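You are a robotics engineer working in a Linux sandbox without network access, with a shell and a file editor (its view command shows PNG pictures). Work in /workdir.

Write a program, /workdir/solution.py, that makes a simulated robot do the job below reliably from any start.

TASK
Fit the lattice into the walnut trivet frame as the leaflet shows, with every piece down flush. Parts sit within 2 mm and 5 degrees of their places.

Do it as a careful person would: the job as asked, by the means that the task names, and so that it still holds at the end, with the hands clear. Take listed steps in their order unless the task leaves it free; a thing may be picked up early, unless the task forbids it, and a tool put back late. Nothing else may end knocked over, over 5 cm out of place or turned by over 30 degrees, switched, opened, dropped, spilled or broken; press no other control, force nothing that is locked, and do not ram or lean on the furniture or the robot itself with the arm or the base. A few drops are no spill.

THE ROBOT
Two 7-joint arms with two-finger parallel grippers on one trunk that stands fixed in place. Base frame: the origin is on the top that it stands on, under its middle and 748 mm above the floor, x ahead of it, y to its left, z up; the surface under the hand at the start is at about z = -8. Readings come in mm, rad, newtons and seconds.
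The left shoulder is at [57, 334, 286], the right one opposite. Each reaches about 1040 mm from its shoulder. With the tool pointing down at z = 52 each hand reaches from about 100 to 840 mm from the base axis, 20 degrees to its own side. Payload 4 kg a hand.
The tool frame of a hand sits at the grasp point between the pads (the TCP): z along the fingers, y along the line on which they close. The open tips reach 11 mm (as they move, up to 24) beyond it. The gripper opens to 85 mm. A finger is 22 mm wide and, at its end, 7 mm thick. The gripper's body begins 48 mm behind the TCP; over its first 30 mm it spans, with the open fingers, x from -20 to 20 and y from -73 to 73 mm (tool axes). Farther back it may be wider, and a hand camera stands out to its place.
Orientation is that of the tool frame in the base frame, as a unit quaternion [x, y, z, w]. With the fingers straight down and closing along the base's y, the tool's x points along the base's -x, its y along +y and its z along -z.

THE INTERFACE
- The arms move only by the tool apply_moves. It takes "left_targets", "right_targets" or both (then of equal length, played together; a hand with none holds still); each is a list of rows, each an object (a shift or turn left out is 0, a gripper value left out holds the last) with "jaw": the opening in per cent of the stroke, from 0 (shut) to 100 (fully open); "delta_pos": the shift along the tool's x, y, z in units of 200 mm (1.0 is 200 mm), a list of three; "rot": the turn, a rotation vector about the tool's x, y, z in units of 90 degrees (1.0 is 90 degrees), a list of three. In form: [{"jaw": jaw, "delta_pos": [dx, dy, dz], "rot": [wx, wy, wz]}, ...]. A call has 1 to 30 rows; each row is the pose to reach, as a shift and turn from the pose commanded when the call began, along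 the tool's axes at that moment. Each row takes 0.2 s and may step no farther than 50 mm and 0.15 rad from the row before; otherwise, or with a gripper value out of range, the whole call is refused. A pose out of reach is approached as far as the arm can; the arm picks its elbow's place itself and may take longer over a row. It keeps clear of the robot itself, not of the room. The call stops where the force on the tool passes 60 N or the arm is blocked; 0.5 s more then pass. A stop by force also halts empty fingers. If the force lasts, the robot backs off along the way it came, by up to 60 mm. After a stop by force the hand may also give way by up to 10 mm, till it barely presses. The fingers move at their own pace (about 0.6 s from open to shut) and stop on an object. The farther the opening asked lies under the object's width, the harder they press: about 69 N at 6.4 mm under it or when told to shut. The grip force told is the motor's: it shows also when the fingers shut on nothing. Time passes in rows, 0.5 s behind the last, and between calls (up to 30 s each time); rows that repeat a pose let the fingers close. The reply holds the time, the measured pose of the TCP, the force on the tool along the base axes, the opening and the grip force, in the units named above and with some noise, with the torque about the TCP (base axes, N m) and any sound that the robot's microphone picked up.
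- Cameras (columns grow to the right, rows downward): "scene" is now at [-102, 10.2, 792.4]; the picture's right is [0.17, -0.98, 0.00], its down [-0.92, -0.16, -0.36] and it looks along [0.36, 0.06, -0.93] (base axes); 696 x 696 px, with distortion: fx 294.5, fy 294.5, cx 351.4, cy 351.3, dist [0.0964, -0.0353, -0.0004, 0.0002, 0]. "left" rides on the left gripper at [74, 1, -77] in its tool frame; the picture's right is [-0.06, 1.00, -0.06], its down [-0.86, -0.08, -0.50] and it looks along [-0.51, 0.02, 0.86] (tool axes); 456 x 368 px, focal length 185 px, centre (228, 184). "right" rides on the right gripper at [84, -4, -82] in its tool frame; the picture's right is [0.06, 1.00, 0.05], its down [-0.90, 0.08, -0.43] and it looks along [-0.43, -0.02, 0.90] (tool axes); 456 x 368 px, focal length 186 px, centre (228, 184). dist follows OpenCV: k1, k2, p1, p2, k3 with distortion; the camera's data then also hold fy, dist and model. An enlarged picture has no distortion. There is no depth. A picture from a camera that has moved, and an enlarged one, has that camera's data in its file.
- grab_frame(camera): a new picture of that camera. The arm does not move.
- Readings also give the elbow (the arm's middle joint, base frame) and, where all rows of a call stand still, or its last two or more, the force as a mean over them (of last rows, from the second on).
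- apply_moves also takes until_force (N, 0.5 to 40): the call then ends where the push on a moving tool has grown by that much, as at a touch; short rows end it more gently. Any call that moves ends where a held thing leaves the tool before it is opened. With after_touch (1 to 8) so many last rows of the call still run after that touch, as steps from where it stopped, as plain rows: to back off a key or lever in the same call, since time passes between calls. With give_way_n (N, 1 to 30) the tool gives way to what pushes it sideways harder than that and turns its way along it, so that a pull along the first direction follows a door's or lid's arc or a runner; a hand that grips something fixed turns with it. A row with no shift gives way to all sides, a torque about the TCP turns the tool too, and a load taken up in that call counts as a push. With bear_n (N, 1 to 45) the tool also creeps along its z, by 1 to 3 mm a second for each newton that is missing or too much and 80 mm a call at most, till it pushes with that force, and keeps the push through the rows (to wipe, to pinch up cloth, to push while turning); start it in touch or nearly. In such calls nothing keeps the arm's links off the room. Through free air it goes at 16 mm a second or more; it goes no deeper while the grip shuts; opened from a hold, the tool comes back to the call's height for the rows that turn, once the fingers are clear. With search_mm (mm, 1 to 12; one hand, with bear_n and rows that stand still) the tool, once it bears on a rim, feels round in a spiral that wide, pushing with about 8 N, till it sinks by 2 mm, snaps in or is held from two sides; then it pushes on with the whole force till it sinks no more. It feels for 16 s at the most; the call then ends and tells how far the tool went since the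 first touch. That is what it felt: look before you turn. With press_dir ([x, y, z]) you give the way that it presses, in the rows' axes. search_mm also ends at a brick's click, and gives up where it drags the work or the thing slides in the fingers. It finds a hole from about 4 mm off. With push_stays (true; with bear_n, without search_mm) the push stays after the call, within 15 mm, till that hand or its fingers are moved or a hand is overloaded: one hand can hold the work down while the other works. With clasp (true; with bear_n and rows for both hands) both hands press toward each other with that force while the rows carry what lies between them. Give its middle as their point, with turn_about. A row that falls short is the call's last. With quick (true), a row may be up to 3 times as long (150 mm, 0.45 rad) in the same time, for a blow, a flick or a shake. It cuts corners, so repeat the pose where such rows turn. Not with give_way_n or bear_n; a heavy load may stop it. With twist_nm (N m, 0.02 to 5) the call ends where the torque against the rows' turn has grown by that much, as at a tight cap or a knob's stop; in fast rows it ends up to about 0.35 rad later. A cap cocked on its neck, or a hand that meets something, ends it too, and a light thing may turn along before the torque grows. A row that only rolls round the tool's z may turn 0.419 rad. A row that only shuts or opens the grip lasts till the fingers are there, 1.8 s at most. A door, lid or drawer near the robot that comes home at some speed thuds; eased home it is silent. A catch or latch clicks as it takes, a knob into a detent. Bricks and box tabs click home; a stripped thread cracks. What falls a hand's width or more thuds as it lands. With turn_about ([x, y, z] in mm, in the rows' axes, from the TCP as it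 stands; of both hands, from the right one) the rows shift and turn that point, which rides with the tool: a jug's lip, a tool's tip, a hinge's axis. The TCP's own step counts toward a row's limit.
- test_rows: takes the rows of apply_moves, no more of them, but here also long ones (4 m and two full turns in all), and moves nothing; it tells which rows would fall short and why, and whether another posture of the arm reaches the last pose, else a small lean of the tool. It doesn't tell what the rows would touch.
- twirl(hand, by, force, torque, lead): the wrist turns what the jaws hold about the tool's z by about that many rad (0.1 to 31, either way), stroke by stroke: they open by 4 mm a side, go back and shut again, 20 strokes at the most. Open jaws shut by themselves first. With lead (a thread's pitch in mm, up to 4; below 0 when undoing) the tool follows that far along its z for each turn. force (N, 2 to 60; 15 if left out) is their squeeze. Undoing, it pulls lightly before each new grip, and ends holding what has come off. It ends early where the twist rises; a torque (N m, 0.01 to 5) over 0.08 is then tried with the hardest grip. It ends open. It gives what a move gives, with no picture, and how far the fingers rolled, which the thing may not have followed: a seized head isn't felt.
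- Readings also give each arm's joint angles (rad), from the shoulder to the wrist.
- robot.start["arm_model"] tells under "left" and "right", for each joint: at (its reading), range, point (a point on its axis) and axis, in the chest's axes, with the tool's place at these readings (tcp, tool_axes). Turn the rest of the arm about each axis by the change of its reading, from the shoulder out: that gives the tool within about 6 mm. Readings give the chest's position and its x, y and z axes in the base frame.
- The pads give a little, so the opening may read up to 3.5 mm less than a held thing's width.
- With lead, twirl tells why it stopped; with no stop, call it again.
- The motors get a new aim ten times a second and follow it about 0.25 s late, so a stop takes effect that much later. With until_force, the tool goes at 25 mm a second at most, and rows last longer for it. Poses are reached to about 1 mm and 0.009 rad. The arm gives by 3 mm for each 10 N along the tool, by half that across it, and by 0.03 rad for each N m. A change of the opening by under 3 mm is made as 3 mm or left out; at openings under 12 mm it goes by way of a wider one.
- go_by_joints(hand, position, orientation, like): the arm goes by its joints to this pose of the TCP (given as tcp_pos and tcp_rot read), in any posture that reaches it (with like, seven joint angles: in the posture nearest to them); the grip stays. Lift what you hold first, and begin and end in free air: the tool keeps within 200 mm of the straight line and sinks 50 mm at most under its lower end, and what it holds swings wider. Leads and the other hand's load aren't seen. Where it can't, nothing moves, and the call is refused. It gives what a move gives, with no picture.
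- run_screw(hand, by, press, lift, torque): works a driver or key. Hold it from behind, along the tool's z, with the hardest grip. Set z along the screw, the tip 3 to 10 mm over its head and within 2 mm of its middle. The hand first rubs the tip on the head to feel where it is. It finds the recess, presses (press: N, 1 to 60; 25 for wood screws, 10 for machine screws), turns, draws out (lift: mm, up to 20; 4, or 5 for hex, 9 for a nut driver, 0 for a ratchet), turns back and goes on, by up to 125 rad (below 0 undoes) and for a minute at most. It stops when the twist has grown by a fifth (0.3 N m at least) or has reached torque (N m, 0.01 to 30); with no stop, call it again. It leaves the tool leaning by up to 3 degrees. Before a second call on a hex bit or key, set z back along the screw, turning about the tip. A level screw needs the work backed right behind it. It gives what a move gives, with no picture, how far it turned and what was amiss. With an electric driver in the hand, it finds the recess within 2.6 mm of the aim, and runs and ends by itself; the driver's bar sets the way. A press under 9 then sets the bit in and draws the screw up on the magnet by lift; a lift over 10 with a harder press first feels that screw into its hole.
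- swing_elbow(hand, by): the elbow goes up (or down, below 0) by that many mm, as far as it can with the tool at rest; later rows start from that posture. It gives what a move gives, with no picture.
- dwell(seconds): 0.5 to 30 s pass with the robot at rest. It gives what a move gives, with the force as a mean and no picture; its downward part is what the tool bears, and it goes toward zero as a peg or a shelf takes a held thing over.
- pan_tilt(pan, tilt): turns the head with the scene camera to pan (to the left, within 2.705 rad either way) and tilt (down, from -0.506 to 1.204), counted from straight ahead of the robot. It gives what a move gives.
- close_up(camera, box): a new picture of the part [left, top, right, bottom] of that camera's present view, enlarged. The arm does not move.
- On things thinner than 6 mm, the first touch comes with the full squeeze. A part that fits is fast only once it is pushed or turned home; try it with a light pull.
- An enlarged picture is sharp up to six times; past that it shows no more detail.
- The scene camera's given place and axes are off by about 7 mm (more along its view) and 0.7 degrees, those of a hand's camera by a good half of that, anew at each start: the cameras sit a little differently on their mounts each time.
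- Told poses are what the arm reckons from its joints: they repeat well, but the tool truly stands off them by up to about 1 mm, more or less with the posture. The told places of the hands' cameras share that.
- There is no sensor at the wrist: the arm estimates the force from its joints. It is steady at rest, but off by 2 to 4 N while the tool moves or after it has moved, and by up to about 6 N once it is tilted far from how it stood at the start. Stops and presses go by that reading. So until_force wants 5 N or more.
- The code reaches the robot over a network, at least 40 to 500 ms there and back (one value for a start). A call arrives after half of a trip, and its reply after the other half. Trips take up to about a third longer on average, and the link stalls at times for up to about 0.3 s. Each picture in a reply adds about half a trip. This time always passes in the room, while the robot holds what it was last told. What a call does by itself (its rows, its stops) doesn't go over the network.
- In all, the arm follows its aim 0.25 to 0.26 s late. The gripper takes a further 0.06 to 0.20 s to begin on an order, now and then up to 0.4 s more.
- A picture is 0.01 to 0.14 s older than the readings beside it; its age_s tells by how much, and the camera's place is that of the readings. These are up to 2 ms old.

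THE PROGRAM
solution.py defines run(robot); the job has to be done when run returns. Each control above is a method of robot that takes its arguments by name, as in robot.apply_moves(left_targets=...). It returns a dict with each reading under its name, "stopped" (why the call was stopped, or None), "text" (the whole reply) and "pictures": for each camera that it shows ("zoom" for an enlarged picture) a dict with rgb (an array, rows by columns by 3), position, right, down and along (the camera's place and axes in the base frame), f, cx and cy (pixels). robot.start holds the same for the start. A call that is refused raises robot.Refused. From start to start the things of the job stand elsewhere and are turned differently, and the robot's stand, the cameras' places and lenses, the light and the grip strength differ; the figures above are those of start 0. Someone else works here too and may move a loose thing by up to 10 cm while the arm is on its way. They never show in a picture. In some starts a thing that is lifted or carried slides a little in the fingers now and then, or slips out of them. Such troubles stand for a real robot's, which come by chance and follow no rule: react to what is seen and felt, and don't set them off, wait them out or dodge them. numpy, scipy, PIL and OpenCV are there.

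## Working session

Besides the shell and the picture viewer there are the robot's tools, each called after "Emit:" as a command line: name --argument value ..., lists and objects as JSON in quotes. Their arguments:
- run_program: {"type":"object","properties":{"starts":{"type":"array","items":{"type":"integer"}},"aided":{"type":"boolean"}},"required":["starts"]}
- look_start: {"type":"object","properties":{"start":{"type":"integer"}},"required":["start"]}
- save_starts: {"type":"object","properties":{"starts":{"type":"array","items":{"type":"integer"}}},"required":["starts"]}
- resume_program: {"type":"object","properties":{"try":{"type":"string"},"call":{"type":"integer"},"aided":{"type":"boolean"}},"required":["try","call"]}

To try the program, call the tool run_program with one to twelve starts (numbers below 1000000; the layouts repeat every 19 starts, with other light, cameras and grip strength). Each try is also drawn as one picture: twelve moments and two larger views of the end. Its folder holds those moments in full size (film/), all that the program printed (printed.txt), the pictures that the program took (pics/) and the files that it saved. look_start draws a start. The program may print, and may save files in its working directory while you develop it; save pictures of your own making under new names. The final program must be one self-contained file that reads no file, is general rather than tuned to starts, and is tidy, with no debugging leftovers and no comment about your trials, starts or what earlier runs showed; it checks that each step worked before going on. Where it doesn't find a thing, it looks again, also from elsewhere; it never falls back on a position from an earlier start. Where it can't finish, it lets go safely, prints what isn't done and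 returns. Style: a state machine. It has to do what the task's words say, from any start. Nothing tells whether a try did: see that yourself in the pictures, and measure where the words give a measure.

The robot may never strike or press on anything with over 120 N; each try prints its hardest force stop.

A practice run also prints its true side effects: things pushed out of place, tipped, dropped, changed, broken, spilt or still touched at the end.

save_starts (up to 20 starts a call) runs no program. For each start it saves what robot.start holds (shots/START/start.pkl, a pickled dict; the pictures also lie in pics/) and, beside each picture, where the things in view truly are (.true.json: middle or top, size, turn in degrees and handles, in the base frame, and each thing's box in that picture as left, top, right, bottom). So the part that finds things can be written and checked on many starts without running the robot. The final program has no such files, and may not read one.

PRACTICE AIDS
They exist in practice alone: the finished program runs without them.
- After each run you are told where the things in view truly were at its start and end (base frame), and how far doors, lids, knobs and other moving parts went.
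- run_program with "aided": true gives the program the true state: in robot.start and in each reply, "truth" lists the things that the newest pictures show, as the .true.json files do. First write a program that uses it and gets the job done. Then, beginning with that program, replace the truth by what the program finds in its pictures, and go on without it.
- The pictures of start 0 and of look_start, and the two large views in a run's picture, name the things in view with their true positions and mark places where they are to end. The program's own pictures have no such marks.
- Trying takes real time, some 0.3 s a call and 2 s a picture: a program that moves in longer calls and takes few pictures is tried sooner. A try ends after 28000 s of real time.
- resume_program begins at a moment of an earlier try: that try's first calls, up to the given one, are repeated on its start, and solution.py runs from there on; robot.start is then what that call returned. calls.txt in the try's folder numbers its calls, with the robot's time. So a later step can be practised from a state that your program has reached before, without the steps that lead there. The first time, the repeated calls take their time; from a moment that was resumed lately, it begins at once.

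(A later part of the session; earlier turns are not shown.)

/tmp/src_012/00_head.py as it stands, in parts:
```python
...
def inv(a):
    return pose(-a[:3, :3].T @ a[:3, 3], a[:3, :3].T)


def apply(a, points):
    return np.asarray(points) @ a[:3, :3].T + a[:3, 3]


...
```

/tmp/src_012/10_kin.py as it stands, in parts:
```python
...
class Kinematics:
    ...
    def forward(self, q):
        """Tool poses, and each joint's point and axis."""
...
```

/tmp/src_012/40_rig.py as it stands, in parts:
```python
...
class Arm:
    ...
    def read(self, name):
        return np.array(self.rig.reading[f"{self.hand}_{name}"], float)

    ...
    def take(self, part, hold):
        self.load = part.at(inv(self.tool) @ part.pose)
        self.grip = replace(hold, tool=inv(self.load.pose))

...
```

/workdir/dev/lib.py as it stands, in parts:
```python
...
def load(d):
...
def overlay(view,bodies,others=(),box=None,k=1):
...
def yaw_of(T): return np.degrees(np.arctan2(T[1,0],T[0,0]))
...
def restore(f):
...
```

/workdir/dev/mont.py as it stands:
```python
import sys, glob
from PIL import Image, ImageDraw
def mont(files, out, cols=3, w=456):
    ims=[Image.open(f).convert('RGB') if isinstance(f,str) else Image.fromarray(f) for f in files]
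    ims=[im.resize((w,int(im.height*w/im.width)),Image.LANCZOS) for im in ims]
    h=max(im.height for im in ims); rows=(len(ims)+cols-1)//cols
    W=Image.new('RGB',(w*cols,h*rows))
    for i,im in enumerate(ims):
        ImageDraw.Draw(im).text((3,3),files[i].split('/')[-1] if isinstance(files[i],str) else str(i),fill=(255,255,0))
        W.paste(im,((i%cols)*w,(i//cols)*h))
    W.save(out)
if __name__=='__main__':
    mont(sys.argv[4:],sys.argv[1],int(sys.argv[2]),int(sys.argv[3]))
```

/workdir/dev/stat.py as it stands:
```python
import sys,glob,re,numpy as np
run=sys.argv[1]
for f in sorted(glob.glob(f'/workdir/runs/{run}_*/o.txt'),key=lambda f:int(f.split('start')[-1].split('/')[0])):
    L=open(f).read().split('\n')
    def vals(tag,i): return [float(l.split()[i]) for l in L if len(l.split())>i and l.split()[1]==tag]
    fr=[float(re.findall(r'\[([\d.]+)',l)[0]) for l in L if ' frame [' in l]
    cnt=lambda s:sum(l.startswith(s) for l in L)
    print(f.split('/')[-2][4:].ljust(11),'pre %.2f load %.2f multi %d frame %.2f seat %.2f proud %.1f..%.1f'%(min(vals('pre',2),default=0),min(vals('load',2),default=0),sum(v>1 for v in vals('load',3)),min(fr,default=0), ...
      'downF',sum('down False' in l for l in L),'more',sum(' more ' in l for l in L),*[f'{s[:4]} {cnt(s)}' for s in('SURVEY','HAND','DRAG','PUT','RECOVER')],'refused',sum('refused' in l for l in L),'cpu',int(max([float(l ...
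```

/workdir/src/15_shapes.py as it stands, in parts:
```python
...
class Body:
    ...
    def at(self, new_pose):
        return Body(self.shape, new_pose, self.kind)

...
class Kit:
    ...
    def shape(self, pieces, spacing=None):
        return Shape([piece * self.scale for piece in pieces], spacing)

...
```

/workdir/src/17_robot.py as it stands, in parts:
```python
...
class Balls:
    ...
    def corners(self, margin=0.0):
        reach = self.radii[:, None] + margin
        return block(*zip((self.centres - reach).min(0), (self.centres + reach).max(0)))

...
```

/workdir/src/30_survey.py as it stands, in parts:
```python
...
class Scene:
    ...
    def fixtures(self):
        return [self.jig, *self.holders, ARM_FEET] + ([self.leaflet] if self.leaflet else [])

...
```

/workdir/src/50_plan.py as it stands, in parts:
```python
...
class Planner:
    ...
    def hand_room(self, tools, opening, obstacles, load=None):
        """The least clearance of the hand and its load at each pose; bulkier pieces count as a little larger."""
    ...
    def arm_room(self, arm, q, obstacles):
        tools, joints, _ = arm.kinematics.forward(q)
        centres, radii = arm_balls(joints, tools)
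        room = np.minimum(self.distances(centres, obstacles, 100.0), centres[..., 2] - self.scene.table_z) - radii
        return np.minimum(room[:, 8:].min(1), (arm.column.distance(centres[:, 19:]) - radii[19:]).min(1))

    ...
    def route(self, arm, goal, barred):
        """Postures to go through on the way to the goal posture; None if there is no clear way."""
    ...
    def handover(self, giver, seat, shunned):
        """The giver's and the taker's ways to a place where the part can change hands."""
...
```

Emit:
run_program --starts '[13306,15207,17108,190000,380001,41,42]' --aided true

```text
start 13306: the program ran to its end; ended at 1510 s after 1221 calls; force stops 0; side effects: none; picture: runs/017_start13306/film.png
truly, at the start (base frame, mm): long lattice strip middle [246.0, 377.0, 14.0], turned 169.0 degrees; long lattice strip middle [336.0, 549.0, 15.0], turned -167.0 degrees; long lattice strip middle [482.0, 410.0, 19.0], turned 62.0 degrees; long lattice strip middle [529.0, 384.0, 19.0], turned 62.0 degrees; cherry corner brace middle [216.0, 39.0, 2.0], turned 93.0 degrees; cherry corner brace middle [364.0, -301.0, 2.0], turned -174.0 degrees; cherry corner brace middle [528.0, -137.0, 2.0], turned 147.0 degrees; cherry corner brace middle [192.0, -109.0, 9.0], turned 46.0 degrees; red notched brace middle [545.0, 128.0, 2.0], turned -112.0 degrees; red notched brace middle [424.0, -182.0, 19.0], turned 86.0 degrees; brace holder middle [369.0, -122.0, 8.0], turned -94.0 degrees; walnut trivet frame middle [382.0, 130.0, 25.0], turned -94.0 degrees; strip holder middle [458.0, 423.0, 8.0], turned -118.0 degrees; trivet leaflet middle [696.0, 148.0, 132.0], turned -93.0 degrees
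truly, at the end (base frame, mm): 
INSERT: the part slipped out of the fingers
The far lower strip is in.
INSERT: the part slipped out of the fingers
The near lower strip is in.
INSERT: the part slipped out of the fingers
The left upper strip is in.
The right upper strip is in.
The lower red brace is in.
The upper red brace is in.
The far left corner brace is in.
The far right corner brace is in.
The near left corner brace is in.
INSERT: the part slipped out of the fingers
The near right corner brace is in.
Done: every piece is in and down flush.

start 15207: the program ran to its end; ended at 3394 s after 2609 calls; force stops 9, the hardest at 105 N; side effects: brace holder was pushed out of place; picture: runs/017_start15207/film.png
truly, at the start (base frame, mm): long lattice strip middle [-1.0, 515.0, 3.0], turned -65.0 degrees; long lattice strip middle [401.0, 628.0, -4.0], turned 91.0 degrees; long lattice strip middle [300.0, 558.0, 12.0], turned 95.0 degrees; long lattice strip middle [352.0, 563.0, 12.0], turned 95.0 degrees; cherry corner brace middle [146.0, 43.0, 3.0], turned 128.0 degrees; cherry corner brace middle [501.0, -161.0, 3.0], turned -105.0 degrees; cherry corner brace middle [186.0, -45.0, 3.0], turned 67.0 degrees; cherry corner brace middle [63.0, -128.0, 3.0], turned 47.0 degrees; red notched brace middle [427.0, -105.0, 3.0], turned 97.0 degrees; red notched brace middle [357.0, -65.0, 12.0], turned 98.0 degrees; brace holder middle [292.0, -19.0, 1.0], turned -82.0 degrees; walnut trivet frame middle [286.0, 243.0, 18.0], turned -85.0 degrees; strip holder middle [274.0, 556.0, 1.0], turned -85.0 degrees; trivet leaflet middle [563.0, 304.0, 120.0], turned -90.0 degrees
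truly, at the end (base frame, mm): long lattice strip middle [318.0, 247.0, 21.0], turned 95.0 degrees; long lattice strip middle [570.0, 19.0, -4.0], turned 88.0 degrees; long lattice strip middle [253.0, 241.0, 21.0], turned -85.0 degrees; long lattice strip middle [383.0, 91.0, 6.0], turned 51.0 degrees; cherry corner brace middle [50.0, 44.0, -4.0], turned 98.0 degrees; cherry corner brace middle [191.0, -218.0, -4.0], turned -100.0 degrees; cherry corner brace middle [50.0, -40.0, -4.0], turned 81.0 degrees; cherry corner brace middle [30.0, -123.0, 3.0], turned 75.0 degrees; red notched brace middle [223.0, -110.0, 3.0], turned 81.0 degrees; red notched brace middle [194.0, -103.0, 12.0], turned 81.0 degrees; strip holder middle [273.0, 556.0, 1.0], turned -85.0 degrees
The far lower strip is in.
HAND_OVER: the part isn't seen in the fingers
INSPECT: the part isn't seen in the fingers
INSPECT: the part isn't seen in the fingers
PUT_DOWN: the left arm has no clear way
PUT_DOWN: the left arm has no clear way
HAND_OVER: the right arm has no clear way
HAND_OVER: the right arm has no clear way
HAND_OVER: the right arm has no clear way
HAND_OVER: the right arm has no clear way
HAND_OVER: the part slipped out of the fingers
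PICK: the left arm has no clear way
CHOOSE: zero-size array to reduction operation minimum which has no identity
CHOOSE: zero-size array to reduction operation minimum which has no identity
CHOOSE: zero-size array to reduction operation minimum which has no identity
CHOOSE: zero-size array to reduction operation minimum which has no identity
CHOOSE: zero-size array to reduction operation minimum which has no identity
CHOOSE: zero-size array to reduction operation minimum which has no identity
INSERT: the part slipped out of the fingers
HAND_OVER: the right arm has no clear way
The near lower strip is in.
No part for the left upper strip can be found.
Not done: left upper strip, right upper strip, lower red brace, upper red brace, far left corner brace, far right corner brace, near left corner brace, near right corner brace.

start 17108: the program ran to its end; ended at 1042 s after 1192 calls; force stops 0; side effects: none; picture: runs/017_start17108/film.png
truly, at the start (base frame, mm): long lattice strip middle [199.0, 254.0, 2.0], turned 130.0 degrees; long lattice strip middle [228.0, 164.0, 2.0], turned 176.0 degrees; long lattice strip middle [342.0, -198.0, 10.0], turned 85.0 degrees; long lattice strip middle [388.0, -202.0, 10.0], turned 85.0 degrees; cherry corner brace middle [430.0, -198.0, -4.0], turned 101.0 degrees; cherry corner brace middle [293.0, -367.0, 2.0], turned 140.0 degrees; cherry corner brace middle [497.0, -96.0, -4.0], turned 92.0 degrees; cherry corner brace middle [154.0, -230.0, 2.0], turned -93.0 degrees; red notched brace middle [496.0, -198.0, 2.0], turned 161.0 degrees; red notched brace middle [343.0, 350.0, 10.0], turned -93.0 degrees; walnut trivet frame middle [369.0, 18.0, 15.0], turned -95.0 degrees; trivet leaflet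 middle [676.0, -27.0, 126.0], turned -95.0 degrees; brace holder middle [392.0, 299.0, 0.0], turned 87.0 degrees; strip holder middle [318.0, -197.0, 0.0], turned -95.0 degrees
truly, at the end (base frame, mm): long lattice strip middle [341.0, 21.0, 18.0], turned 85.0 degrees; long lattice strip middle [399.0, 16.0, 18.0], turned 85.0 degrees; long lattice strip middle [367.0, -10.0, 18.0], turned 175.0 degrees; long lattice strip middle [372.0, 47.0, 18.0], turned 175.0 degrees; cherry corner brace middle [307.0, -34.0, 18.0], turned -50.0 degrees; cherry corner brace middle [422.0, -44.0, 18.0], turned -139.0 degrees; cherry corner brace middle [317.0, 81.0, 18.0], turned -140.0 degrees; cherry corner brace middle [432.0, 71.0, 18.0], turned 130.0 degrees; red notched brace middle [370.0, 19.0, 18.0], turned 130.0 degrees; red notched brace middle [370.0, 19.0, 18.0], turned -140.0 degrees
The far lower strip is in.
The near lower strip is in.
The left upper strip is in.
The right upper strip is in.
INSERT: the part slipped out of the fingers
The lower red brace is in.
The upper red brace is in.
INSERT: the part slipped out of the fingers
The far left corner brace is in.
INSERT: the part slipped out of the fingers
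The far right corner brace is in.
The near left corner brace is in.
INSERT: the part slipped out of the fingers
PICK: the fingers didn't close on the part
The near right corner brace is in.
Done: every piece is in and down flush.

start 190000: the program ran to its end; ended at 998 s after 1120 calls; force stops 0; side effects: none; picture: runs/017_start190000/film.png
truly, at the start (base frame, mm): long lattice strip middle [498.0, 164.0, 1.0], turned 94.0 degrees; long lattice strip middle [448.0, 364.0, 1.0], turned 110.0 degrees; long lattice strip middle [276.0, 293.0, 10.0], turned 99.0 degrees; long lattice strip middle [326.0, 301.0, 10.0], turned 99.0 degrees; cherry corner brace middle [212.0, -36.0, 1.0], turned 137.0 degrees; cherry corner brace middle [421.0, -142.0, 1.0], turned -3.0 degrees; cherry corner brace middle [231.0, -223.0, 1.0], turned -54.0 degrees; cherry corner brace middle [537.0, -317.0, 1.0], turned -175.0 degrees; red notched brace middle [237.0, -139.0, 10.0], turned -178.0 degrees; red notched brace middle [452.0, -323.0, 10.0], turned 102.0 degrees; walnut trivet frame middle [369.0, -5.0, 16.0], turned -83.0 degrees; brace holder middle [388.0, -284.0, 0.0], turned -78.0 degrees; trivet leaflet middle [642.0, 6.0, 119.0], turned -81.0 degrees; strip holder middle [251.0, 289.0, 0.0], turned -81.0 degrees
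truly, at the end (base frame, mm): 
The far lower strip is in.
INSERT: the part slipped out of the fingers
The near lower strip is in.
The left upper strip is in.
The right upper strip is in.
The lower red brace is in.
INSERT: the part slipped out of the fingers
The upper red brace is in.
INSERT: the part slipped out of the fingers
The far left corner brace is in.
PICK: the part slipped out of the fingers
INSERT: the part slipped out of the fingers
The far right corner brace is in.
The near left corner brace is in.
The near right corner brace is in.
Done: every piece is in and down flush.

start 380001: the program ran to its end; ended at 740 s after 962 calls; force stops 0; side effects: none; picture: runs/017_start380001/film.png
truly, at the start (base frame, mm): long lattice strip middle [179.0, 26.0, 6.0], turned -72.0 degrees; long lattice strip middle [505.0, 283.0, 6.0], turned 79.0 degrees; long lattice strip middle [339.0, 316.0, 15.0], turned 110.0 degrees; long lattice strip middle [390.0, 335.0, 15.0], turned 110.0 degrees; cherry corner brace middle [192.0, -357.0, 6.0], turned -144.0 degrees; cherry corner brace middle [451.0, -219.0, 11.0], turned -138.0 degrees; cherry corner brace middle [120.0, -126.0, 6.0], turned 116.0 degrees; cherry corner brace middle [500.0, -355.0, 6.0], turned -170.0 degrees; red notched brace middle [192.0, -127.0, 6.0], turned -89.0 degrees; red notched brace middle [395.0, -356.0, 15.0], turned 88.0 degrees; trivet leaflet middle [664.0, 21.0, 136.0], turned -87.0 degrees; walnut trivet frame middle [358.0, -15.0, 21.0], turned -88.0 degrees; brace holder middle [338.0, -298.0, 4.0], turned -92.0 degrees; strip holder middle [314.0, 307.0, 4.0], turned -70.0 degrees
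truly, at the end (base frame, mm): long lattice strip middle [324.0, -15.0, 24.0], turned -88.0 degrees; long lattice strip middle [391.0, -13.0, 24.0], turned 92.0 degrees; long lattice strip middle [358.0, -48.0, 24.0], turned 2.0 degrees; long lattice strip middle [357.0, 19.0, 24.0], turned 2.0 degrees; cherry corner brace middle [289.0, 51.0, 24.0], turned -133.0 degrees; cherry corner brace middle [422.0, 54.0, 24.0], turned -43.0 degrees; cherry corner brace middle [347.0, -169.0, -1.0], turned 2.0 degrees; cherry corner brace middle [426.0, -79.0, 24.0], turned -133.0 degrees; red notched brace middle [357.0, -14.0, 24.0], turned -43.0 degrees; red notched brace middle [358.0, -14.0, 24.0], turned 47.0 degrees
INSERT: the part slipped out of the fingers
The far lower strip is in.
INSERT: the part slipped out of the fingers
The near lower strip is in.
The left upper strip is in.
INSERT: the part slipped out of the fingers
The right upper strip is in.
The lower red brace is in.
The upper red brace is in.
The far left corner brace is in.
The far right corner brace is in.
INSERT: the part slipped out of the fingers
The near left corner brace is in.
No part for the near right corner brace can be reached.
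Not done: near right corner brace.

start 41: the program ran to its end; ended at 1196 s after 1225 calls; force stops 0; side effects: none; picture: runs/017_start41/film.png
truly, at the start (base frame, mm): long lattice strip middle [471.0, 367.0, 2.0], turned 106.0 degrees; long lattice strip middle [189.0, 156.0, -4.0], turned 81.0 degrees; long lattice strip middle [344.0, 340.0, 12.0], turned 93.0 degrees; long lattice strip middle [395.0, 343.0, 12.0], turned 93.0 degrees; cherry corner brace middle [239.0, -62.0, 15.0], turned -165.0 degrees; cherry corner brace middle [492.0, -114.0, 2.0], turned -138.0 degrees; cherry corner brace middle [115.0, -170.0, 2.0], turned 86.0 degrees; cherry corner brace middle [236.0, -161.0, 2.0], turned 159.0 degrees; red notched brace middle [353.0, -128.0, 12.0], turned -165.0 degrees; red notched brace middle [436.0, -226.0, 12.0], turned 101.0 degrees; brace holder middle [371.0, -185.0, 1.0], turned -79.0 degrees; trivet leaflet middle [644.0, 86.0, 128.0], turned -89.0 degrees; walnut trivet frame middle [354.0, 65.0, 17.0], turned -87.0 degrees; strip holder middle [318.0, 339.0, 1.0], turned -87.0 degrees
truly, at the end (base frame, mm): long lattice strip middle [385.0, 68.0, 20.0], turned 93.0 degrees; long lattice strip middle [322.0, 64.0, 20.0], turned 93.0 degrees; long lattice strip middle [356.0, 34.0, 20.0], turned 3.0 degrees; long lattice strip middle [352.0, 98.0, 20.0], turned 3.0 degrees; cherry corner brace middle [413.0, 133.0, 20.0], turned 138.0 degrees; cherry corner brace middle [421.0, 6.0, 20.0], turned -132.0 degrees; cherry corner brace middle [294.0, 0.0, 20.0], turned 139.0 degrees; cherry corner brace middle [287.0, 126.0, 20.0], turned -131.0 degrees; red notched brace middle [354.0,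 66.0, 20.0], turned -42.0 degrees; red notched brace middle [354.0, 66.0, 20.0], turned 49.0 degrees
The far lower strip is in.
INSERT: the part slipped out of the fingers
The near lower strip is in.
INSERT: the part slipped out of the fingers
PRESS: the left upper strip is 16.4 mm off the rim's height
PICK: the part slipped out of the fingers
The left upper strip is in.
INSERT: the part slipped out of the fingers
HAND_OVER: the other hand didn't get hold of the part
INSPECT: the part isn't seen in the fingers
INSPECT: the part isn't seen in the fingers
The right upper strip is in.
The lower red brace is in.
The upper red brace is in.
INSERT: the part slipped out of the fingers
The far left corner brace is in.
The far right corner brace is in.
The near left corner brace is in.
The near right corner brace is in.
Done: every piece is in and down flush.

start 42: the program ran to its end; ended at 1028 s after 1048 calls; force stops 0; side effects: none; picture: runs/017_start42/film.png
truly, at the start (base frame, mm): long lattice strip middle [215.0, 147.0, 3.0], turned -95.0 degrees; long lattice strip middle [333.0, 167.0, 12.0], turned 91.0 degrees; long lattice strip middle [382.0, 168.0, 12.0], turned 91.0 degrees; long lattice strip middle [430.0, 169.0, 12.0], turned 91.0 degrees; cherry corner brace middle [174.0, -362.0, 3.0], turned -100.0 degrees; cherry corner brace middle [499.0, -161.0, 15.0], turned 83.0 degrees; cherry corner brace middle [396.0, -249.0, 3.0], turned 153.0 degrees; cherry corner brace middle [270.0, -419.0, 3.0], turned 107.0 degrees; red notched brace middle [203.0, -168.0, 3.0], turned 39.0 degrees; red notched brace middle [463.0, -457.0, 12.0], turned 98.0 degrees; brace holder middle [404.0, -414.0, 2.0], turned -82.0 degrees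; trivet leaflet middle [653.0, 16.0, 131.0], turned -77.0 degrees; strip holder middle [358.0, 167.0, 2.0], turned -89.0 degrees; walnut trivet frame middle [374.0, -83.0, 17.0], turned -86.0 degrees
truly, at the end (base frame, mm): 
INSERT: the part slipped out of the fingers
The far lower strip is in.
The near lower strip is in.
INSERT: the part slipped out of the fingers
The left upper strip is in.
INSERT: the part slipped out of the fingers
The right upper strip is in.
INSERT: the part slipped out of the fingers
The lower red brace is in.
The upper red brace is in.
The far left corner brace is in.
The far right corner brace is in.
The near left corner brace is in.
The near right corner brace is in.
Done: every piece is in and down flush.
```

```bash
cd /workdir; python3 dev/stat.py 016; python3 dev/stat.py 017
```

```text
start5702   pre 0.76 load 0.75 multi 1 frame 0.69 seat 0.74 proud -0.3..0.2 downF 0 more 2 SURV 6 HAND 3 DRAG 0 PUT 0 RECO 4 refused 1 cpu 77
start11405  pre 0.76 load 0.70 multi 1 frame 0.63 seat 0.79 proud -0.3..0.2 downF 0 more 0 SURV 6 HAND 4 DRAG 0 PUT 0 RECO 4 refused 1 cpu 12
start41     pre 0.76 load 0.35 multi 5 frame 0.65 seat 0.51 proud -0.1..16.4 downF 0 more 1 SURV 9 HAND 5 DRAG 0 PUT 1 RECO 9 refused 0 cpu 32
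start42     pre 0.78 load 0.75 multi 1 frame 0.70 seat 0.79 proud -0.2..0.1 downF 0 more 0 SURV 6 HAND 2 DRAG 0 PUT 0 RECO 4 refused 0 cpu 13
start13306  pre 0.73 load 0.76 multi 0 frame 0.62 seat 0.77 proud -0.2..0.2 downF 0 more 0 SURV 7 HAND 5 DRAG 1 PUT 0 RECO 4 refused 0 cpu 21
start15207  pre 0.88 load 0.19 multi 4 frame 0.62 seat 0.90 proud -0.1..-0.1 downF 0 more 52 SURV 14 HAND 14 DRAG 1 PUT 4 RECO 19 refused 0 cpu 209
start17108  pre 0.78 load 0.56 multi 6 frame 0.63 seat 0.76 proud -0.4..0.3 downF 0 more 1 SURV 7 HAND 5 DRAG 0 PUT 0 RECO 5 refused 0 cpu 48
start190000 pre 0.81 load 0.75 multi 0 frame 0.69 seat 0.80 proud -0.4..0.1 downF 0 more 0 SURV 7 HAND 3 DRAG 0 PUT 0 RECO 5 refused 3 cpu 17
start380001 pre 0.86 load 0.76 multi 0 frame 0.66 seat 0.76 proud -0.4..0.3 downF 0 more 0 SURV 6 HAND 1 DRAG 0 PUT 0 RECO 4 refused 0 cpu 10
```

```bash
cd /workdir && sed -n 26,75p runs/017_start15207/o.txt | cut -c1-330
```

```text
CHOOSE t=155
  -> near lower strip left [400. 629.  -5.] cost 4.4 off 60 lean 0 w 20 open 34
PICK t=155
  014 pre 0.93 <0.5 -0.2 0.5|-0.1 0.0 0.0> F [-1. -1. -0.] w 34.0
  015 at <-0.0 -0.0 0.2|-0.1 -0.0 -0.2> F [-0. -2.  0.] w 34.0
INSPECT t=175
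  016 load 0.92 1 <-1.4 0.1 0.9|-0.1 0.2 -0.2> F [-1. -0. -1.] w 20.0
HAND_OVER t=175
  017 meet <424.5 -129.1 87.0|54.0 4.1 17.6> <-0.0 0.0 23.9|0.0 180.0 0.0> <61.1 22.6 -0.3|89.9 0.2 0.2> F [-1. -0. -1.] w 20.0
  018 load 0.23 50 <2.9 3.4 0.1|0.0 0.4 -1.7> F [-1.  1.  1.] w 20.5
  !! Setback("the part isn't seen in the fingers") 
RECOVER t=194
INSPECT t=194
  019 load 0.20 50 <3.1 3.1 0.3|-0.0 0.8 -1.8> F [-1.  1.  1.] w 20.5
  !! Setback("the part isn't seen in the fingers") 
RECOVER t=194
INSPECT t=194
  020 load 0.19 50 <3.1 2.9 0.4|0.0 0.6 -1.7> F [-1.  1.  1.] w 20.5
  !! Setback("the part isn't seen in the fingers") 
RECOVER t=194
PUT_DOWN t=194
  !! Setback('the left arm has no clear way') 
RECOVER t=194
PUT_DOWN t=194
  !! Setback('the left arm has no clear way') 
RECOVER t=194
PUT_DOWN t=194
SURVEY t=209
  021 survey [0.79 0.83 0.85] 2 F [-1. -2.  2.] w 84.8
  022 more 3 F [-2. -1.  1.] w 84.8
  023 more 3 F [-1. -2.  1.] w 84.8
  024 more 3 F [ 0. -1.  1.] w 84.8
  025 more 4 F [-1. -1.  2.] w 84.8
  parts r[358 -64  11] r[ 423 -106    2] s[ 421 -111   16] c[ 432 -206   -5]
  cpu 194
CHOOSE t=410
  -> near lower strip left [ 421. -111.   16.] cost 8.3 off 46 lean 0 w 20 open 34
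PICK t=410
  027 pre 0.92 <0.4 -0.4 0.2|-0.2 -0.0 0.1> F [-2. -2.  0.] w 34.3
  028 at <0.1 0.6 3.3|0.2 -0.1 0.1> F [-3. -0.  0.] w 34.3
INSPECT t=454
  029 load 0.82 1 <-0.4 -0.1 0.0|0.1 -0.2 -0.0> F [-1. -1. -1.] w 20.0
HAND_OVER t=454
  030 meet <426.4 -51.1 84.6|51.8 8.7 8.3> <-46.0 -0.0 23.9|-180.0 0.0 0.0> <46.4 18.1 0.3|90.1 -0.0 -0.1> F [-1. -1. -1.] w 20.0
  031 load 0.79 1 <0.1 1.5 0.2|-0.2 0.1 0.1> F [-2. -1.  2.] w 20.0
  032 both [-1.4 -1.3  1.1] F [ 1. -2. -0.] w 6.5
INSPECT t=477
  033 load 0.82 1 <-0.4 0.3 0.1|-0.1 0.0 -0.2> F [ 2. -2.  1.] w 6.5
HAND_OVER t=477
  034 meet <511.0 218.4 77.6|41.9 9.0 20.1> <46.0 21.4 -0.0|-0.0 127.3 -127.3> <-45.6 -0.8 23.4|-179.8 0.2 -0.1> F [ 2. -2.  1.] w 6.5
```

```bash
cd /workdir && python3 dev/mont.py pics/m.png 1 1400 runs/017_start15207/n018_load.jpg runs/017_start15207/n021_survey.jpg; sed -n 76,400p runs/017_start15207/o.txt | grep -v " more \| cpu \| press " | cut -c1-200 | head -90
```

```text
  035 load 0.83 1 <0.6 -0.2 0.0|0.4 -0.1 0.0> F [ 1. -1. -2.] w 6.5
  036 both [ 2.6 -1.6 -1.8] F [-2. -2.  2.] w 20.0
INSPECT t=506
  037 load 0.91 1 <0.4 -1.1 -0.2|0.3 0.1 0.0> F [-2. -2.  1.] w 20.0
HAND_OVER t=506
  038 meet <513.0 69.8 99.8|51.0 -0.3 -0.0> <-46.0 0.0 23.9|0.0 180.0 0.0> <45.0 22.5 0.1|-0.2 -127.0 127.3> F [-2. -2.  1.] w 20.0
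  039 load 0.90 1 <-0.8 1.0 -0.0|0.1 0.1 -0.1> F [-2.  0. -0.] w 20.0
  040 both [-1.4  0.1 -0.8] F [ 0. -1.  1.] w 6.5
INSPECT t=541
  041 load 0.86 1 <0.3 -0.0 -0.4|0.2 -0.1 0.1> F [ 0. -1.  0.] w 6.5
HAND_OVER t=541
  042 meet <470.2 -28.0 79.1|44.1 5.0 6.7> <46.0 21.4 -0.0|90.0 -0.0 0.0> <-46.6 0.1 24.5|-0.2 -179.9 0.4> F [ 0. -1.  0.] w 6.5
  043 load 0.90 1 <0.0 -0.4 0.6|0.1 -0.1 0.0> F [-0.  1. -0.] w 6.5
  044 both [-0.4  0.3 -1.3] F [-3. -1. -0.] w 20.0
INSPECT t=569
  045 load 0.87 1 <-0.0 -0.4 -0.2|-0.0 -0.1 -0.1> F [-3. -2.  0.] w 20.0
HAND_OVER t=569
  046 meet <569.4 115.9 82.7|41.4 13.1 9.9> <-60.0 -0.0 23.9|-180.0 0.0 0.0> <45.7 21.9 0.4|90.3 0.2 0.2> F [-3. -2.  0.] w 20.0
  !! Setback('the right arm has no clear way') 
RECOVER t=584
INSPECT t=585
  047 load 0.86 1 <0.1 0.1 0.5|0.1 0.2 -0.0> F [-3. -2. -1.] w 20.0
HAND_OVER t=585
  048 meet <491.1 163.3 81.9|49.9 25.6 30.5> <-60.0 0.0 23.9|0.0 180.0 0.0> <45.6 21.8 -0.1|90.1 0.1 0.4> F [-3. -2. -1.] w 20.0
     go_by_joints ['stops so far: 1, the hardest at 62 N', 'stopped (right hand): the force on the tool passed its limit at 62 N (the readings are from after the stop); the commanded pose is now the m
     go_by_joints ['stops so far: 1, the hardest at 62 N']
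  049 load 0.85 1 <-0.5 1.0 -0.3|-0.1 -0.1 0.1> F [-3. -1.  0.] w 20.0
     apply_moves ['stops so far: 1, the hardest at 62 N']
     apply_moves ['stops so far: 1, the hardest at 62 N']
     apply_moves ['stops so far: 1, the hardest at 62 N']
  050 both [-2.6 -0.4  0.6] F [ 3. -3. -2.] w 6.5
     apply_moves ['stops so far: 1, the hardest at 62 N']
     apply_moves ['stops so far: 1, the hardest at 62 N']
     go_by_joints ['stops so far: 1, the hardest at 62 N']
     apply_moves ['stops so far: 1, the hardest at 62 N']
INSPECT t=614
  051 load 0.87 1 <0.8 -0.0 -0.9|-0.1 0.0 -0.1> F [ 2. -2. -2.] w 6.5
HAND_OVER t=614
  052 meet <537.8 137.1 89.1|-26.9 -59.2 133.4> <46.0 -21.4 0.0|0.0 127.3 127.3> <-60.9 -0.1 24.6|-0.2 -179.9 -0.6> F [ 2. -2. -2.] w 6.5
     go_by_joints ['stops so far: 1, the hardest at 62 N']
     go_by_joints ['the right wrist leant on something, up to 19 N', 'stops so far: 2, the hardest at 62 N', 'stopped (right hand): the arm was blocked (hand on something outside); the commanded pose 
     go_by_joints ['the right wrist leant on something, up to 21 N', 'stops so far: 3, the hardest at 62 N', 'stopped (right hand): the arm was blocked; the commanded pose is now the measured one']
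     go_by_joints ['the right wrist leant on something, up to 25 N', 'stops so far: 4, the hardest at 62 N', 'stopped (right hand): the arm was blocked; the commanded pose is now the measured one']
     go_by_joints ['the right wrist leant on something, up to 18 N', 'stops so far: 5, the hardest at 62 N', 'stopped (right hand): the arm was blocked (hand on something outside); the commanded pose 
  !! Setback('the right arm has no clear way') 
RECOVER t=626
INSPECT t=626
  053 load 0.85 1 <-0.1 -0.3 0.0|-0.1 -0.1 -0.1> F [-0. -4.  1.] w 6.5
HAND_OVER t=626
  054 meet <438.2 186.3 94.5|-28.0 -57.7 127.7> <46.0 -21.4 0.0|-90.0 0.0 0.0> <-60.8 0.1 24.7|-0.1 -179.8 -0.7> F [-0. -4.  1.] w 6.5
  !! Setback('the right arm has no clear way') 
RECOVER t=634
PUT_DOWN t=634
SURVEY t=649
  055 survey [0.78 0.83 0.7 ] 6 F [ 0.  1. -0.] w 85.3
  parts s[352 564  11] s[300 559  11] c[  45 -125    2] r[213 -74  12] c[ 237 -188   -5] r[241 -47   2]
CHOOSE t=838
  -> near lower strip left [352. 564.  11.] cost 9.4 off -46 lean -0 w 6 open 20
PICK t=838
  061 pre 0.96 <-0.1 0.1 -0.5|-0.7 0.0 0.0> F [-2. -1. -1.] w 20.5
  062 at <-0.1 0.0 0.1|-0.2 0.2 -0.0> F [-1.  1.  2.] w 20.5
INSPECT t=881
  063 load 0.93 1 <-0.2 -0.6 0.3|-0.3 -0.1 -0.0> F [-2. -1. -1.] w 6.5
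HAND_OVER t=881
  064 meet <381.1 77.9 224.5|65.8 -69.6 74.0> <-0.0 0.0 23.9|0.0 180.0 0.0> <-45.8 0.5 -23.9|-0.1 -0.8 180.0> F [-2. -1. -1.] w 6.5
  !! Setback('the right arm has no clear way') 
RECOVER t=901
INSPECT t=901
  065 load 0.71 50 <-0.5 0.3 -2.8|0.0 2.2 -0.0> F [-2. -2.  4.] w 6.5
HAND_OVER t=901
  066 meet <360.7 48.9 217.3|47.8 95.6 -94.0> <0.0 -0.0 23.9|-180.0 0.0 0.0> <-44.5 0.2 -22.8|3.5 0.7 -179.9> F [-2. -2.  4.] w 6.5
  !! Setback('the part slipped out of the fingers') 
RECOVER t=910
SURVEY t=911
  067 survey [0.75 0.8  0.68] 7 F [-1. -3. -0.] w 85.3
  parts s[300 559  11] c[  45 -125    2] r[209 -75  11] s[379  97  21] c[ 232 -186   -5] r[238 -27   2]
CHOOSE t=1093
  -> near lower strip left [379.  97.  21.] cost 5.6 off -60 lean -30 w 20 open 34
PICK t=1093
  !! Setback('the left arm has no clear way') 
RECOVER t=1134
SURVEY t=1134
  073 survey [0.77 0.82 0.76] 4 F [-2.  0.  1.] w 84.8
  parts s[299 559  11] c[  31 -123    2] s[557  20   1] c[ 191 -218   -6]
CHOOSE t=1317
  !! ValueError('zero-size array to reduction operation minimum which has no identity') Traceback (most recent call last):
  File "solution.py", line 2004, in g
    r = f(job)
  File "solution.py", line 1771, in choose
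    if state := self.plan_fetch(matching):
```

View /workdir/pics/m.png

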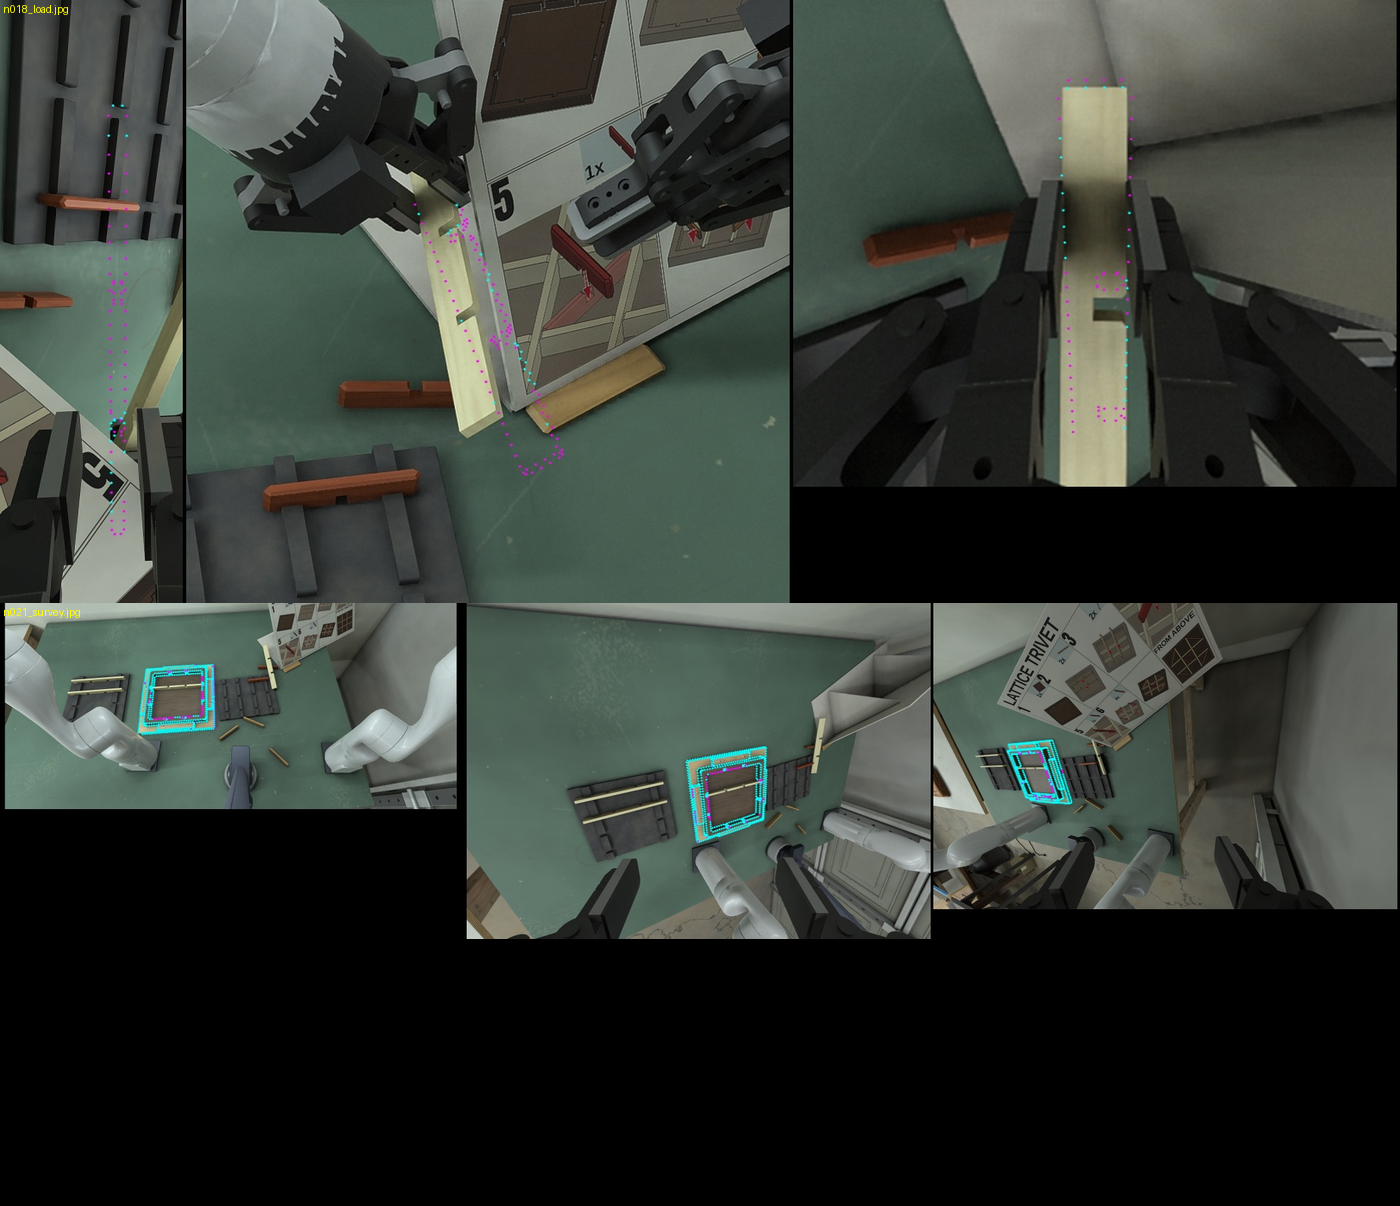

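```bash
cd /workdir && cat > /tmp/a.py <<'E'
exec(open('/workdir/dev/lib.py').read())
for d in sorted(glob.glob('runs/01[2467]_*')):
    D=pickle.load(open(sorted(glob.glob(d+'/n*_scene.pkl'))[0],'rb')); S=pickle.load(open(d+'/start.pkl','rb'))
    t=[t for t in S['truth'] if 'leaflet' in t['name']][0]
    w,P=D['leaflet']; c=apply(inv(P),t['centre'])
    print(d[5:],'%.0f'%w,c.round(),'%.0f'%yaw_of(P),np.round(D['span']).ravel())
job,D=restore('runs/017_start15207/n016_load.pkl')
g,t=job.planner.handover(job.arm,job.seat,[]); print(g.target[:3,3],g.q,job.arm.q)
print(job.planner.route(job.arm,g.q,[]))
D=pickle.load(open('runs/017_start15207/n018_load.pkl','rb')); print(D['reading']['left_joint angles'])
E
python3 /tmp/a.py; awk '$2>174 && $2<195' runs/017_start15207/calls.txt | grep -v close_up
```

```text
012_start1 447 [  0. 102. 137.] -87 [ -80. -650.  782.  622.]
012_start19 403 [  0.  92. 124.] -81 [-120. -672.  812.  662.]
012_start2 390 [ -0.  89. 122.] -103 [-175. -552.  742.  730.]
012_start22 431 [ -0.  99. 131.] -89 [-100. -585.  800.  712.]
012_start23 436 [  1.  99. 135.] -77 [ -85. -732.  820.  570.]
012_start27 423 [ -0.  97. 130.] -95 [-100. -642.  805.  672.]
012_start3 430 [  1.  99. 132.] -89 [-100. -580.  800.  712.]
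012_start4 436 [ -2.  97. 136.] -77 [ -85. -730.  820.  572.]
012_start5 417 [  1.  94. 128.] -92 [ -52. -652.  805.  608.]
012_start6 424 [  0.  97. 129.] -93 [ -78. -522.  792.  780.]
012_start7 414 [  5.  93. 125.] -90 [-168. -418.  770.  860.]
012_start8 423 [  0.  96. 131.] -95 [-102. -638.  812.  678.]
014_start11405 416 [  0.  94. 128.] -92 [ -50. -652.  812.  608.]
014_start1900 404 [  0.  92. 125.] -81 [-120. -675.  772.  668.]
014_start3801 447 [  1. 102. 138.] -87 [ -80. -652.  795.  622.]
014_start5702 367 [ 11.  88. 123.] -103 [-175. -552.  742.  740.]
014_start7603 431 [ -0.  99. 132.] -89 [-100. -585.  798.  718.]
014_start9504 439 [ -1.  98. 134.] -77 [ -85. -732.  798.  562.]
016_start11405 416 [  0.  94. 128.] -92 [ -50. -652.  812.  608.]
016_start5702 368 [ 10.  88. 123.] -103 [-175. -552.  742.  740.]
017_start13306 424 [ -1.  96. 130.] -93 [ -78. -522.  792.  758.]
017_start15207 412 [  7.  93. 128.] -90 [-170. -418.  772.  860.]
017_start17108 423 [  1.  96. 131.] -95 [-102. -638.  808.  675.]
017_start190000 404 [  1.  92. 124.] -81 [-120. -670.  815.  662.]
017_start380001 448 [  0. 102. 137.] -87 [ -82. -652.  800.  625.]
017_start41 430 [  1.  98. 133.] -89 [ -98. -582.  802.  718.]
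017_start42 436 [  1.  99. 133.] -77 [ -85. -728.  820.  568.]
[ 499.62 -185.07   86.12] [ 0.49  0.93 -0.03  1.44 -1.2   0.69  0.22] [-0.8   0.69  0.03  1.66 -0.04  0.78 -0.74]
[array([0.09, 0.03, 0.  , 1.75, 0.  , 1.36, 0.22]), array([ 0.49,  0.93, -0.03,  1.44, -1.2 ,  0.69,  0.22])]
[0.539, 0.665, -0.147, 1.89, -1.435, 0.222, 0.464]
196 175.0 s apply_moves
201 178.1 s go_by_joints
202 181.1 s go_by_joints
203 184.2 s go_by_joints
204 186.0 s apply_moves
205 194.3 s go_by_joints
```

```bash
cd /workdir && cat > /tmp/a.py <<'E'
exec(open('/workdir/dev/lib.py').read())
job,D=restore('runs/017_start15207/n016_load.pkl')
arm=job.arm; arm.take(arm.load.at(D['end']),arm.grip)
g,t=job.planner.handover(job.arm,job.seat,[]); print(g.target[:3,3],g.q,job.arm.q)
R=[arm.q]+job.planner.route(job.arm,g.q,[])
P=job.planner; L=[job.scene.leaflet]
for a,b in zip(R,R[1:]):
    q=np.linspace(a,b,12); T=arm.kinematics.forward(q)[0]
    print(b,T[-1,:3,3],P.arm_room(arm,q,L).round(),P.hand_room(T,20,L,arm.load).round())
E
python3 /tmp/a.py; ls runs/017_start15207/pics | wc -l; ls runs/017_start15207/pics | grep png | sed -n 95,140p | tr '\n' ' '; du -sh runs; df -h . | tail -1
```

```text
[ 424.48 -129.1    87.04] [ 0.55  0.66 -0.13  1.89 -1.44  0.23  0.47] [-0.8   0.69  0.03  1.66 -0.04  0.78 -0.74]
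[-0.8   0.59  0.04  1.59 -0.03  0.96 -0.74] [399.64 688.35 147.97] [30. 30. 30. 30. 30. 30. 30. 30. 30. 30. 30. 30.] [20. 20. 20. 20. 20. 20. 20. 20. 20. 20. 20. 20.]
[-0.12  0.68 -0.05  1.78 -0.74  0.51 -0.13] [616.28 268.72  94.89] [30. 30. 30. 30. 30. 30. 30. 30. 30. 26. 20. 16.] [ 20.  20.  20.  20.  -6. -36. -59. -63. -64. -63. -64. -66.]
[ 0.55  0.66 -0.13  1.89 -1.44  0.23  0.47] [477.61 -98.77 109.51] [16. 16. 19. 23. 30. 30. 30. 30. 30. 30. 30. 30.] [-66. -64. -63. -61. -60. -45. -31. -30.  -4.  12.  20.  20.]
4356
1016_zoom.png 1017_zoom.png 1018_zoom.png 1019_zoom.png 101_zoom.png 1020_zoom.png 1021_zoom.png 1022_zoom.png 1023_zoom.png 1024_zoom.png 1025_zoom.png 1028_zoom.png 1029_zoom.png 102_zoom.png 1030_zoom.png 1031_zoom.png 1032_zoom.png 1034_zoom.png 1035_zoom.png 1036_zoom.png 1037_zoom.png 1038_zoom.png 1039_zoom.png 103_zoom.png 1040_zoom.png 1043_zoom.png 1044_zoom.png 1045_zoom.png 1046_zoom.png 1047_zoom.png 1048_zoom.png 1049_zoom.png 104_zoom.png 1050_zoom.png 1051_zoom.png 1054_zoom.png 1055_zoom.png 1056_zoom.png 1057_zoom.png 1058_zoom.png 1059_zoom.png 105_zoom.png 1060_zoom.png 1061_zoom.png 1062_zoom.png 1066_zoom.png 7.6G	runs
/dev/vda        252G  9.0G   73G  12% /
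```

```bash
cd /workdir && rm -rf runs/01[0-7]_*/pics; grep -B14 -A10 "16.4 mm off" runs/017_start41/o.txt | cut -c1-150; echo ...; grep -B12 -A10 "didn't get hold" runs/017_start41/o.txt | cut -c1-170; tail -22 runs/017_start380001/o.txt | cut -c1-150 | grep -v press
```

```text
  036 load 0.89 1 <-0.1 -0.0 0.1|-0.3 -0.0 0.1> F [ 0. -1.  0.] w 5.9
SABOTAGE left upper strip 1
RECOVER t=330
SURVEY t=332
  037 survey [0.78 0.8  0.77] 8 F [ 3.  1. -2.] w 85.2
  parts c[ 492 -114    2] c[ 114 -170    2] s[343 340  11] r[ 436 -226   11] s[351  97  31] c[239 -62  14] r[ 353 -128   11] c[ 236 -160    2]
  cpu 11
CHOOSE t=340
PRESS t=340
  039 press <-0.3 -0.1 -0.9|-0.1 -0.1 0.1> F [ 2. -1.  1.] w 12.7
  040 press <-0.0 -0.6 -17.3|-0.4 0.1 -0.0> F [2. 1. 0.] w 12.7
  041 press <-0.2 -0.4 -6.1|-0.2 -0.0 -0.0> F [ 2. -0.  2.] w 12.7
  042 frame [0.86 0.73] <-0.3 0.3 0.5|-0.1 -0.1 -0.0> F [2. 0. 1.] w 12.7
  043 seated 0.51 16.40 <-0.5 -1.3 0.0|-0.0 -0.3 0.3> F [2. 0. 1.] w 12.7
  !! Setback("the left upper strip is 16.4 mm off the rim's height") 
RECOVER t=386
SURVEY t=386
  044 survey [0.79 0.8  0.77] 8 F [ 2. -2. -2.] w 84.9
  parts c[ 114 -170    2] c[ 492 -114    2] s[343 340  11] r[ 436 -226   11] c[239 -62  14] r[ 353 -128   11] c[ 236 -160    2] s[350  97  31]
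  cpu 10
CHOOSE t=393
  -> left upper strip left [350.  97.  31.] cost 0.2 off 0 lean -0 w 6 open 20
PICK t=393
  046 pre 0.88 <-0.5 0.2 -0.2|0.0 -0.2 0.0> F [ 2. -1.  1.] w 20.1
  047 at <-0.4 -0.3 0.3|0.0 -0.3 -0.3> F [ 2. -0. -1.] w 20.1
...
  parts c[ 492 -114    2] c[ 114 -170    2] r[ 436 -227   11] r[ 353 -128   11] s[337 327  11] c[ 236 -161    2] c[239 -62  14]
  cpu 9
CHOOSE t=565
  -> right upper strip right [337. 327.  11.] cost 4.7 off -86 lean 0 w 19 open 33
PICK t=565
  070 pre 0.98 <0.1 0.2 -0.3|-0.7 -0.0 0.0> F [-1. -2.  1.] w 32.9
  071 at <0.1 0.1 3.0|0.2 0.1 0.0> F [ 0. -1.  2.] w 32.9
INSPECT t=600
  072 load 0.89 1 <-0.3 1.0 0.1|-0.2 -0.1 0.1> F [ 0. -2.  1.] w 19.2
HAND_OVER t=600
  073 meet <451.5 -107.3 89.3|118.7 70.5 20.2> <-0.0 -0.0 -23.6|0.0 0.0 180.0> <-85.8 17.8 0.1|90.3 0.1 -0.0> F [ 0. -2.  1.] w 19.2
  074 load 0.56 50 <4.7 -11.6 -0.3|-0.0 0.6 -4.9> F [ 0. -2.  1.] w 19.5
  !! Setback("the other hand didn't get hold of the part") 
RECOVER t=634
INSPECT t=634
  075 load 0.36 50 <-1.1 -12.7 0.1|0.1 -0.6 -6.9> F [ 1. -2.  2.] w 19.2
  !! Setback("the part isn't seen in the fingers") 
RECOVER t=634
INSPECT t=634
  076 load 0.35 50 <-1.1 -12.7 0.2|0.1 -0.6 -7.0> F [ 1. -2.  2.] w 19.2
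  !! Setback("the part isn't seen in the fingers") 
RECOVER t=634
PUT_DOWN t=634
PICK t=648
  111 pre 0.87 <-0.1 0.3 -0.2|0.4 -0.0 0.0> F [ 0.  0. -1.] w 19.9
  112 at <-0.4 -0.2 -0.0|0.1 -0.2 0.1> F [ 0. -0.  0.] w 19.9
INSPECT t=676
  113 load 0.88 1 <0.4 -0.0 0.3|-0.1 -0.1 -0.2> F [-2. -1. -2.] w 6.5
INSERT t=676
  114 frame [0.66 0.74 0.72] <0.0 0.0 -0.0|-0.0 0.0 0.1> F [-1. -2. -1.] w 6.5
  115 load 0.82 1 <0.0 -0.1 0.1|-0.3 0.3 0.0> F [-1. -2. -1.] w 6.5
  116 down True <-0.1 -0.0 -0.5|0.0 0.0 0.0> <-0.6 0.1 -0.7|-0.3 -0.1 -0.0> F [-0. -2. -1.] w 6.5
PRESS t=689
  119 frame [0.86 0.74] <0.2 -0.3 0.1|-0.0 -0.0 0.0> F [ 0.  0. -2.] w 12.7
  120 seated 0.87 0.30 <0.1 -0.3 0.5|-0.1 0.1 0.1> F [ 0.  0. -2.] w 12.7
CHOOSE t=703
  cpu 10
SURVEY t=703
  121 survey [0.78 0.76 0.8 ] 1 F [ 0. -3. -2.] w 85.2
  parts c[ 346 -170   -1]
CHOOSE t=721
  cpu 10
FINISH t=721
```

```bash
cd /workdir && cat > /tmp/a.py <<'E'
exec(open('/workdir/dev/lib.py').read())
job,D=restore('runs/017_start380001/n121_survey.pkl')
p=job.scene.loose[0]; print(p.pose)
ims=[overlay(v,[p],job.scene.fixtures(),p.corners(110),1.3) for v in D['VF'][::2]]
h=max(i.shape[0] for i in ims)
cv2.imwrite('pics/m.png',np.hstack([np.pad(i,((0,h-i.shape[0]),(0,4),(0,0))) for i in ims])[...,::-1])
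E
python3 /tmp/a.py
```

```text
[[   1.     -0.      0.03  346.3 ]
 [   0.03    0.     -1.   -169.77]
 [   0.      1.      0.     -1.02]
 [   0.      0.      0.      1.  ]]
```

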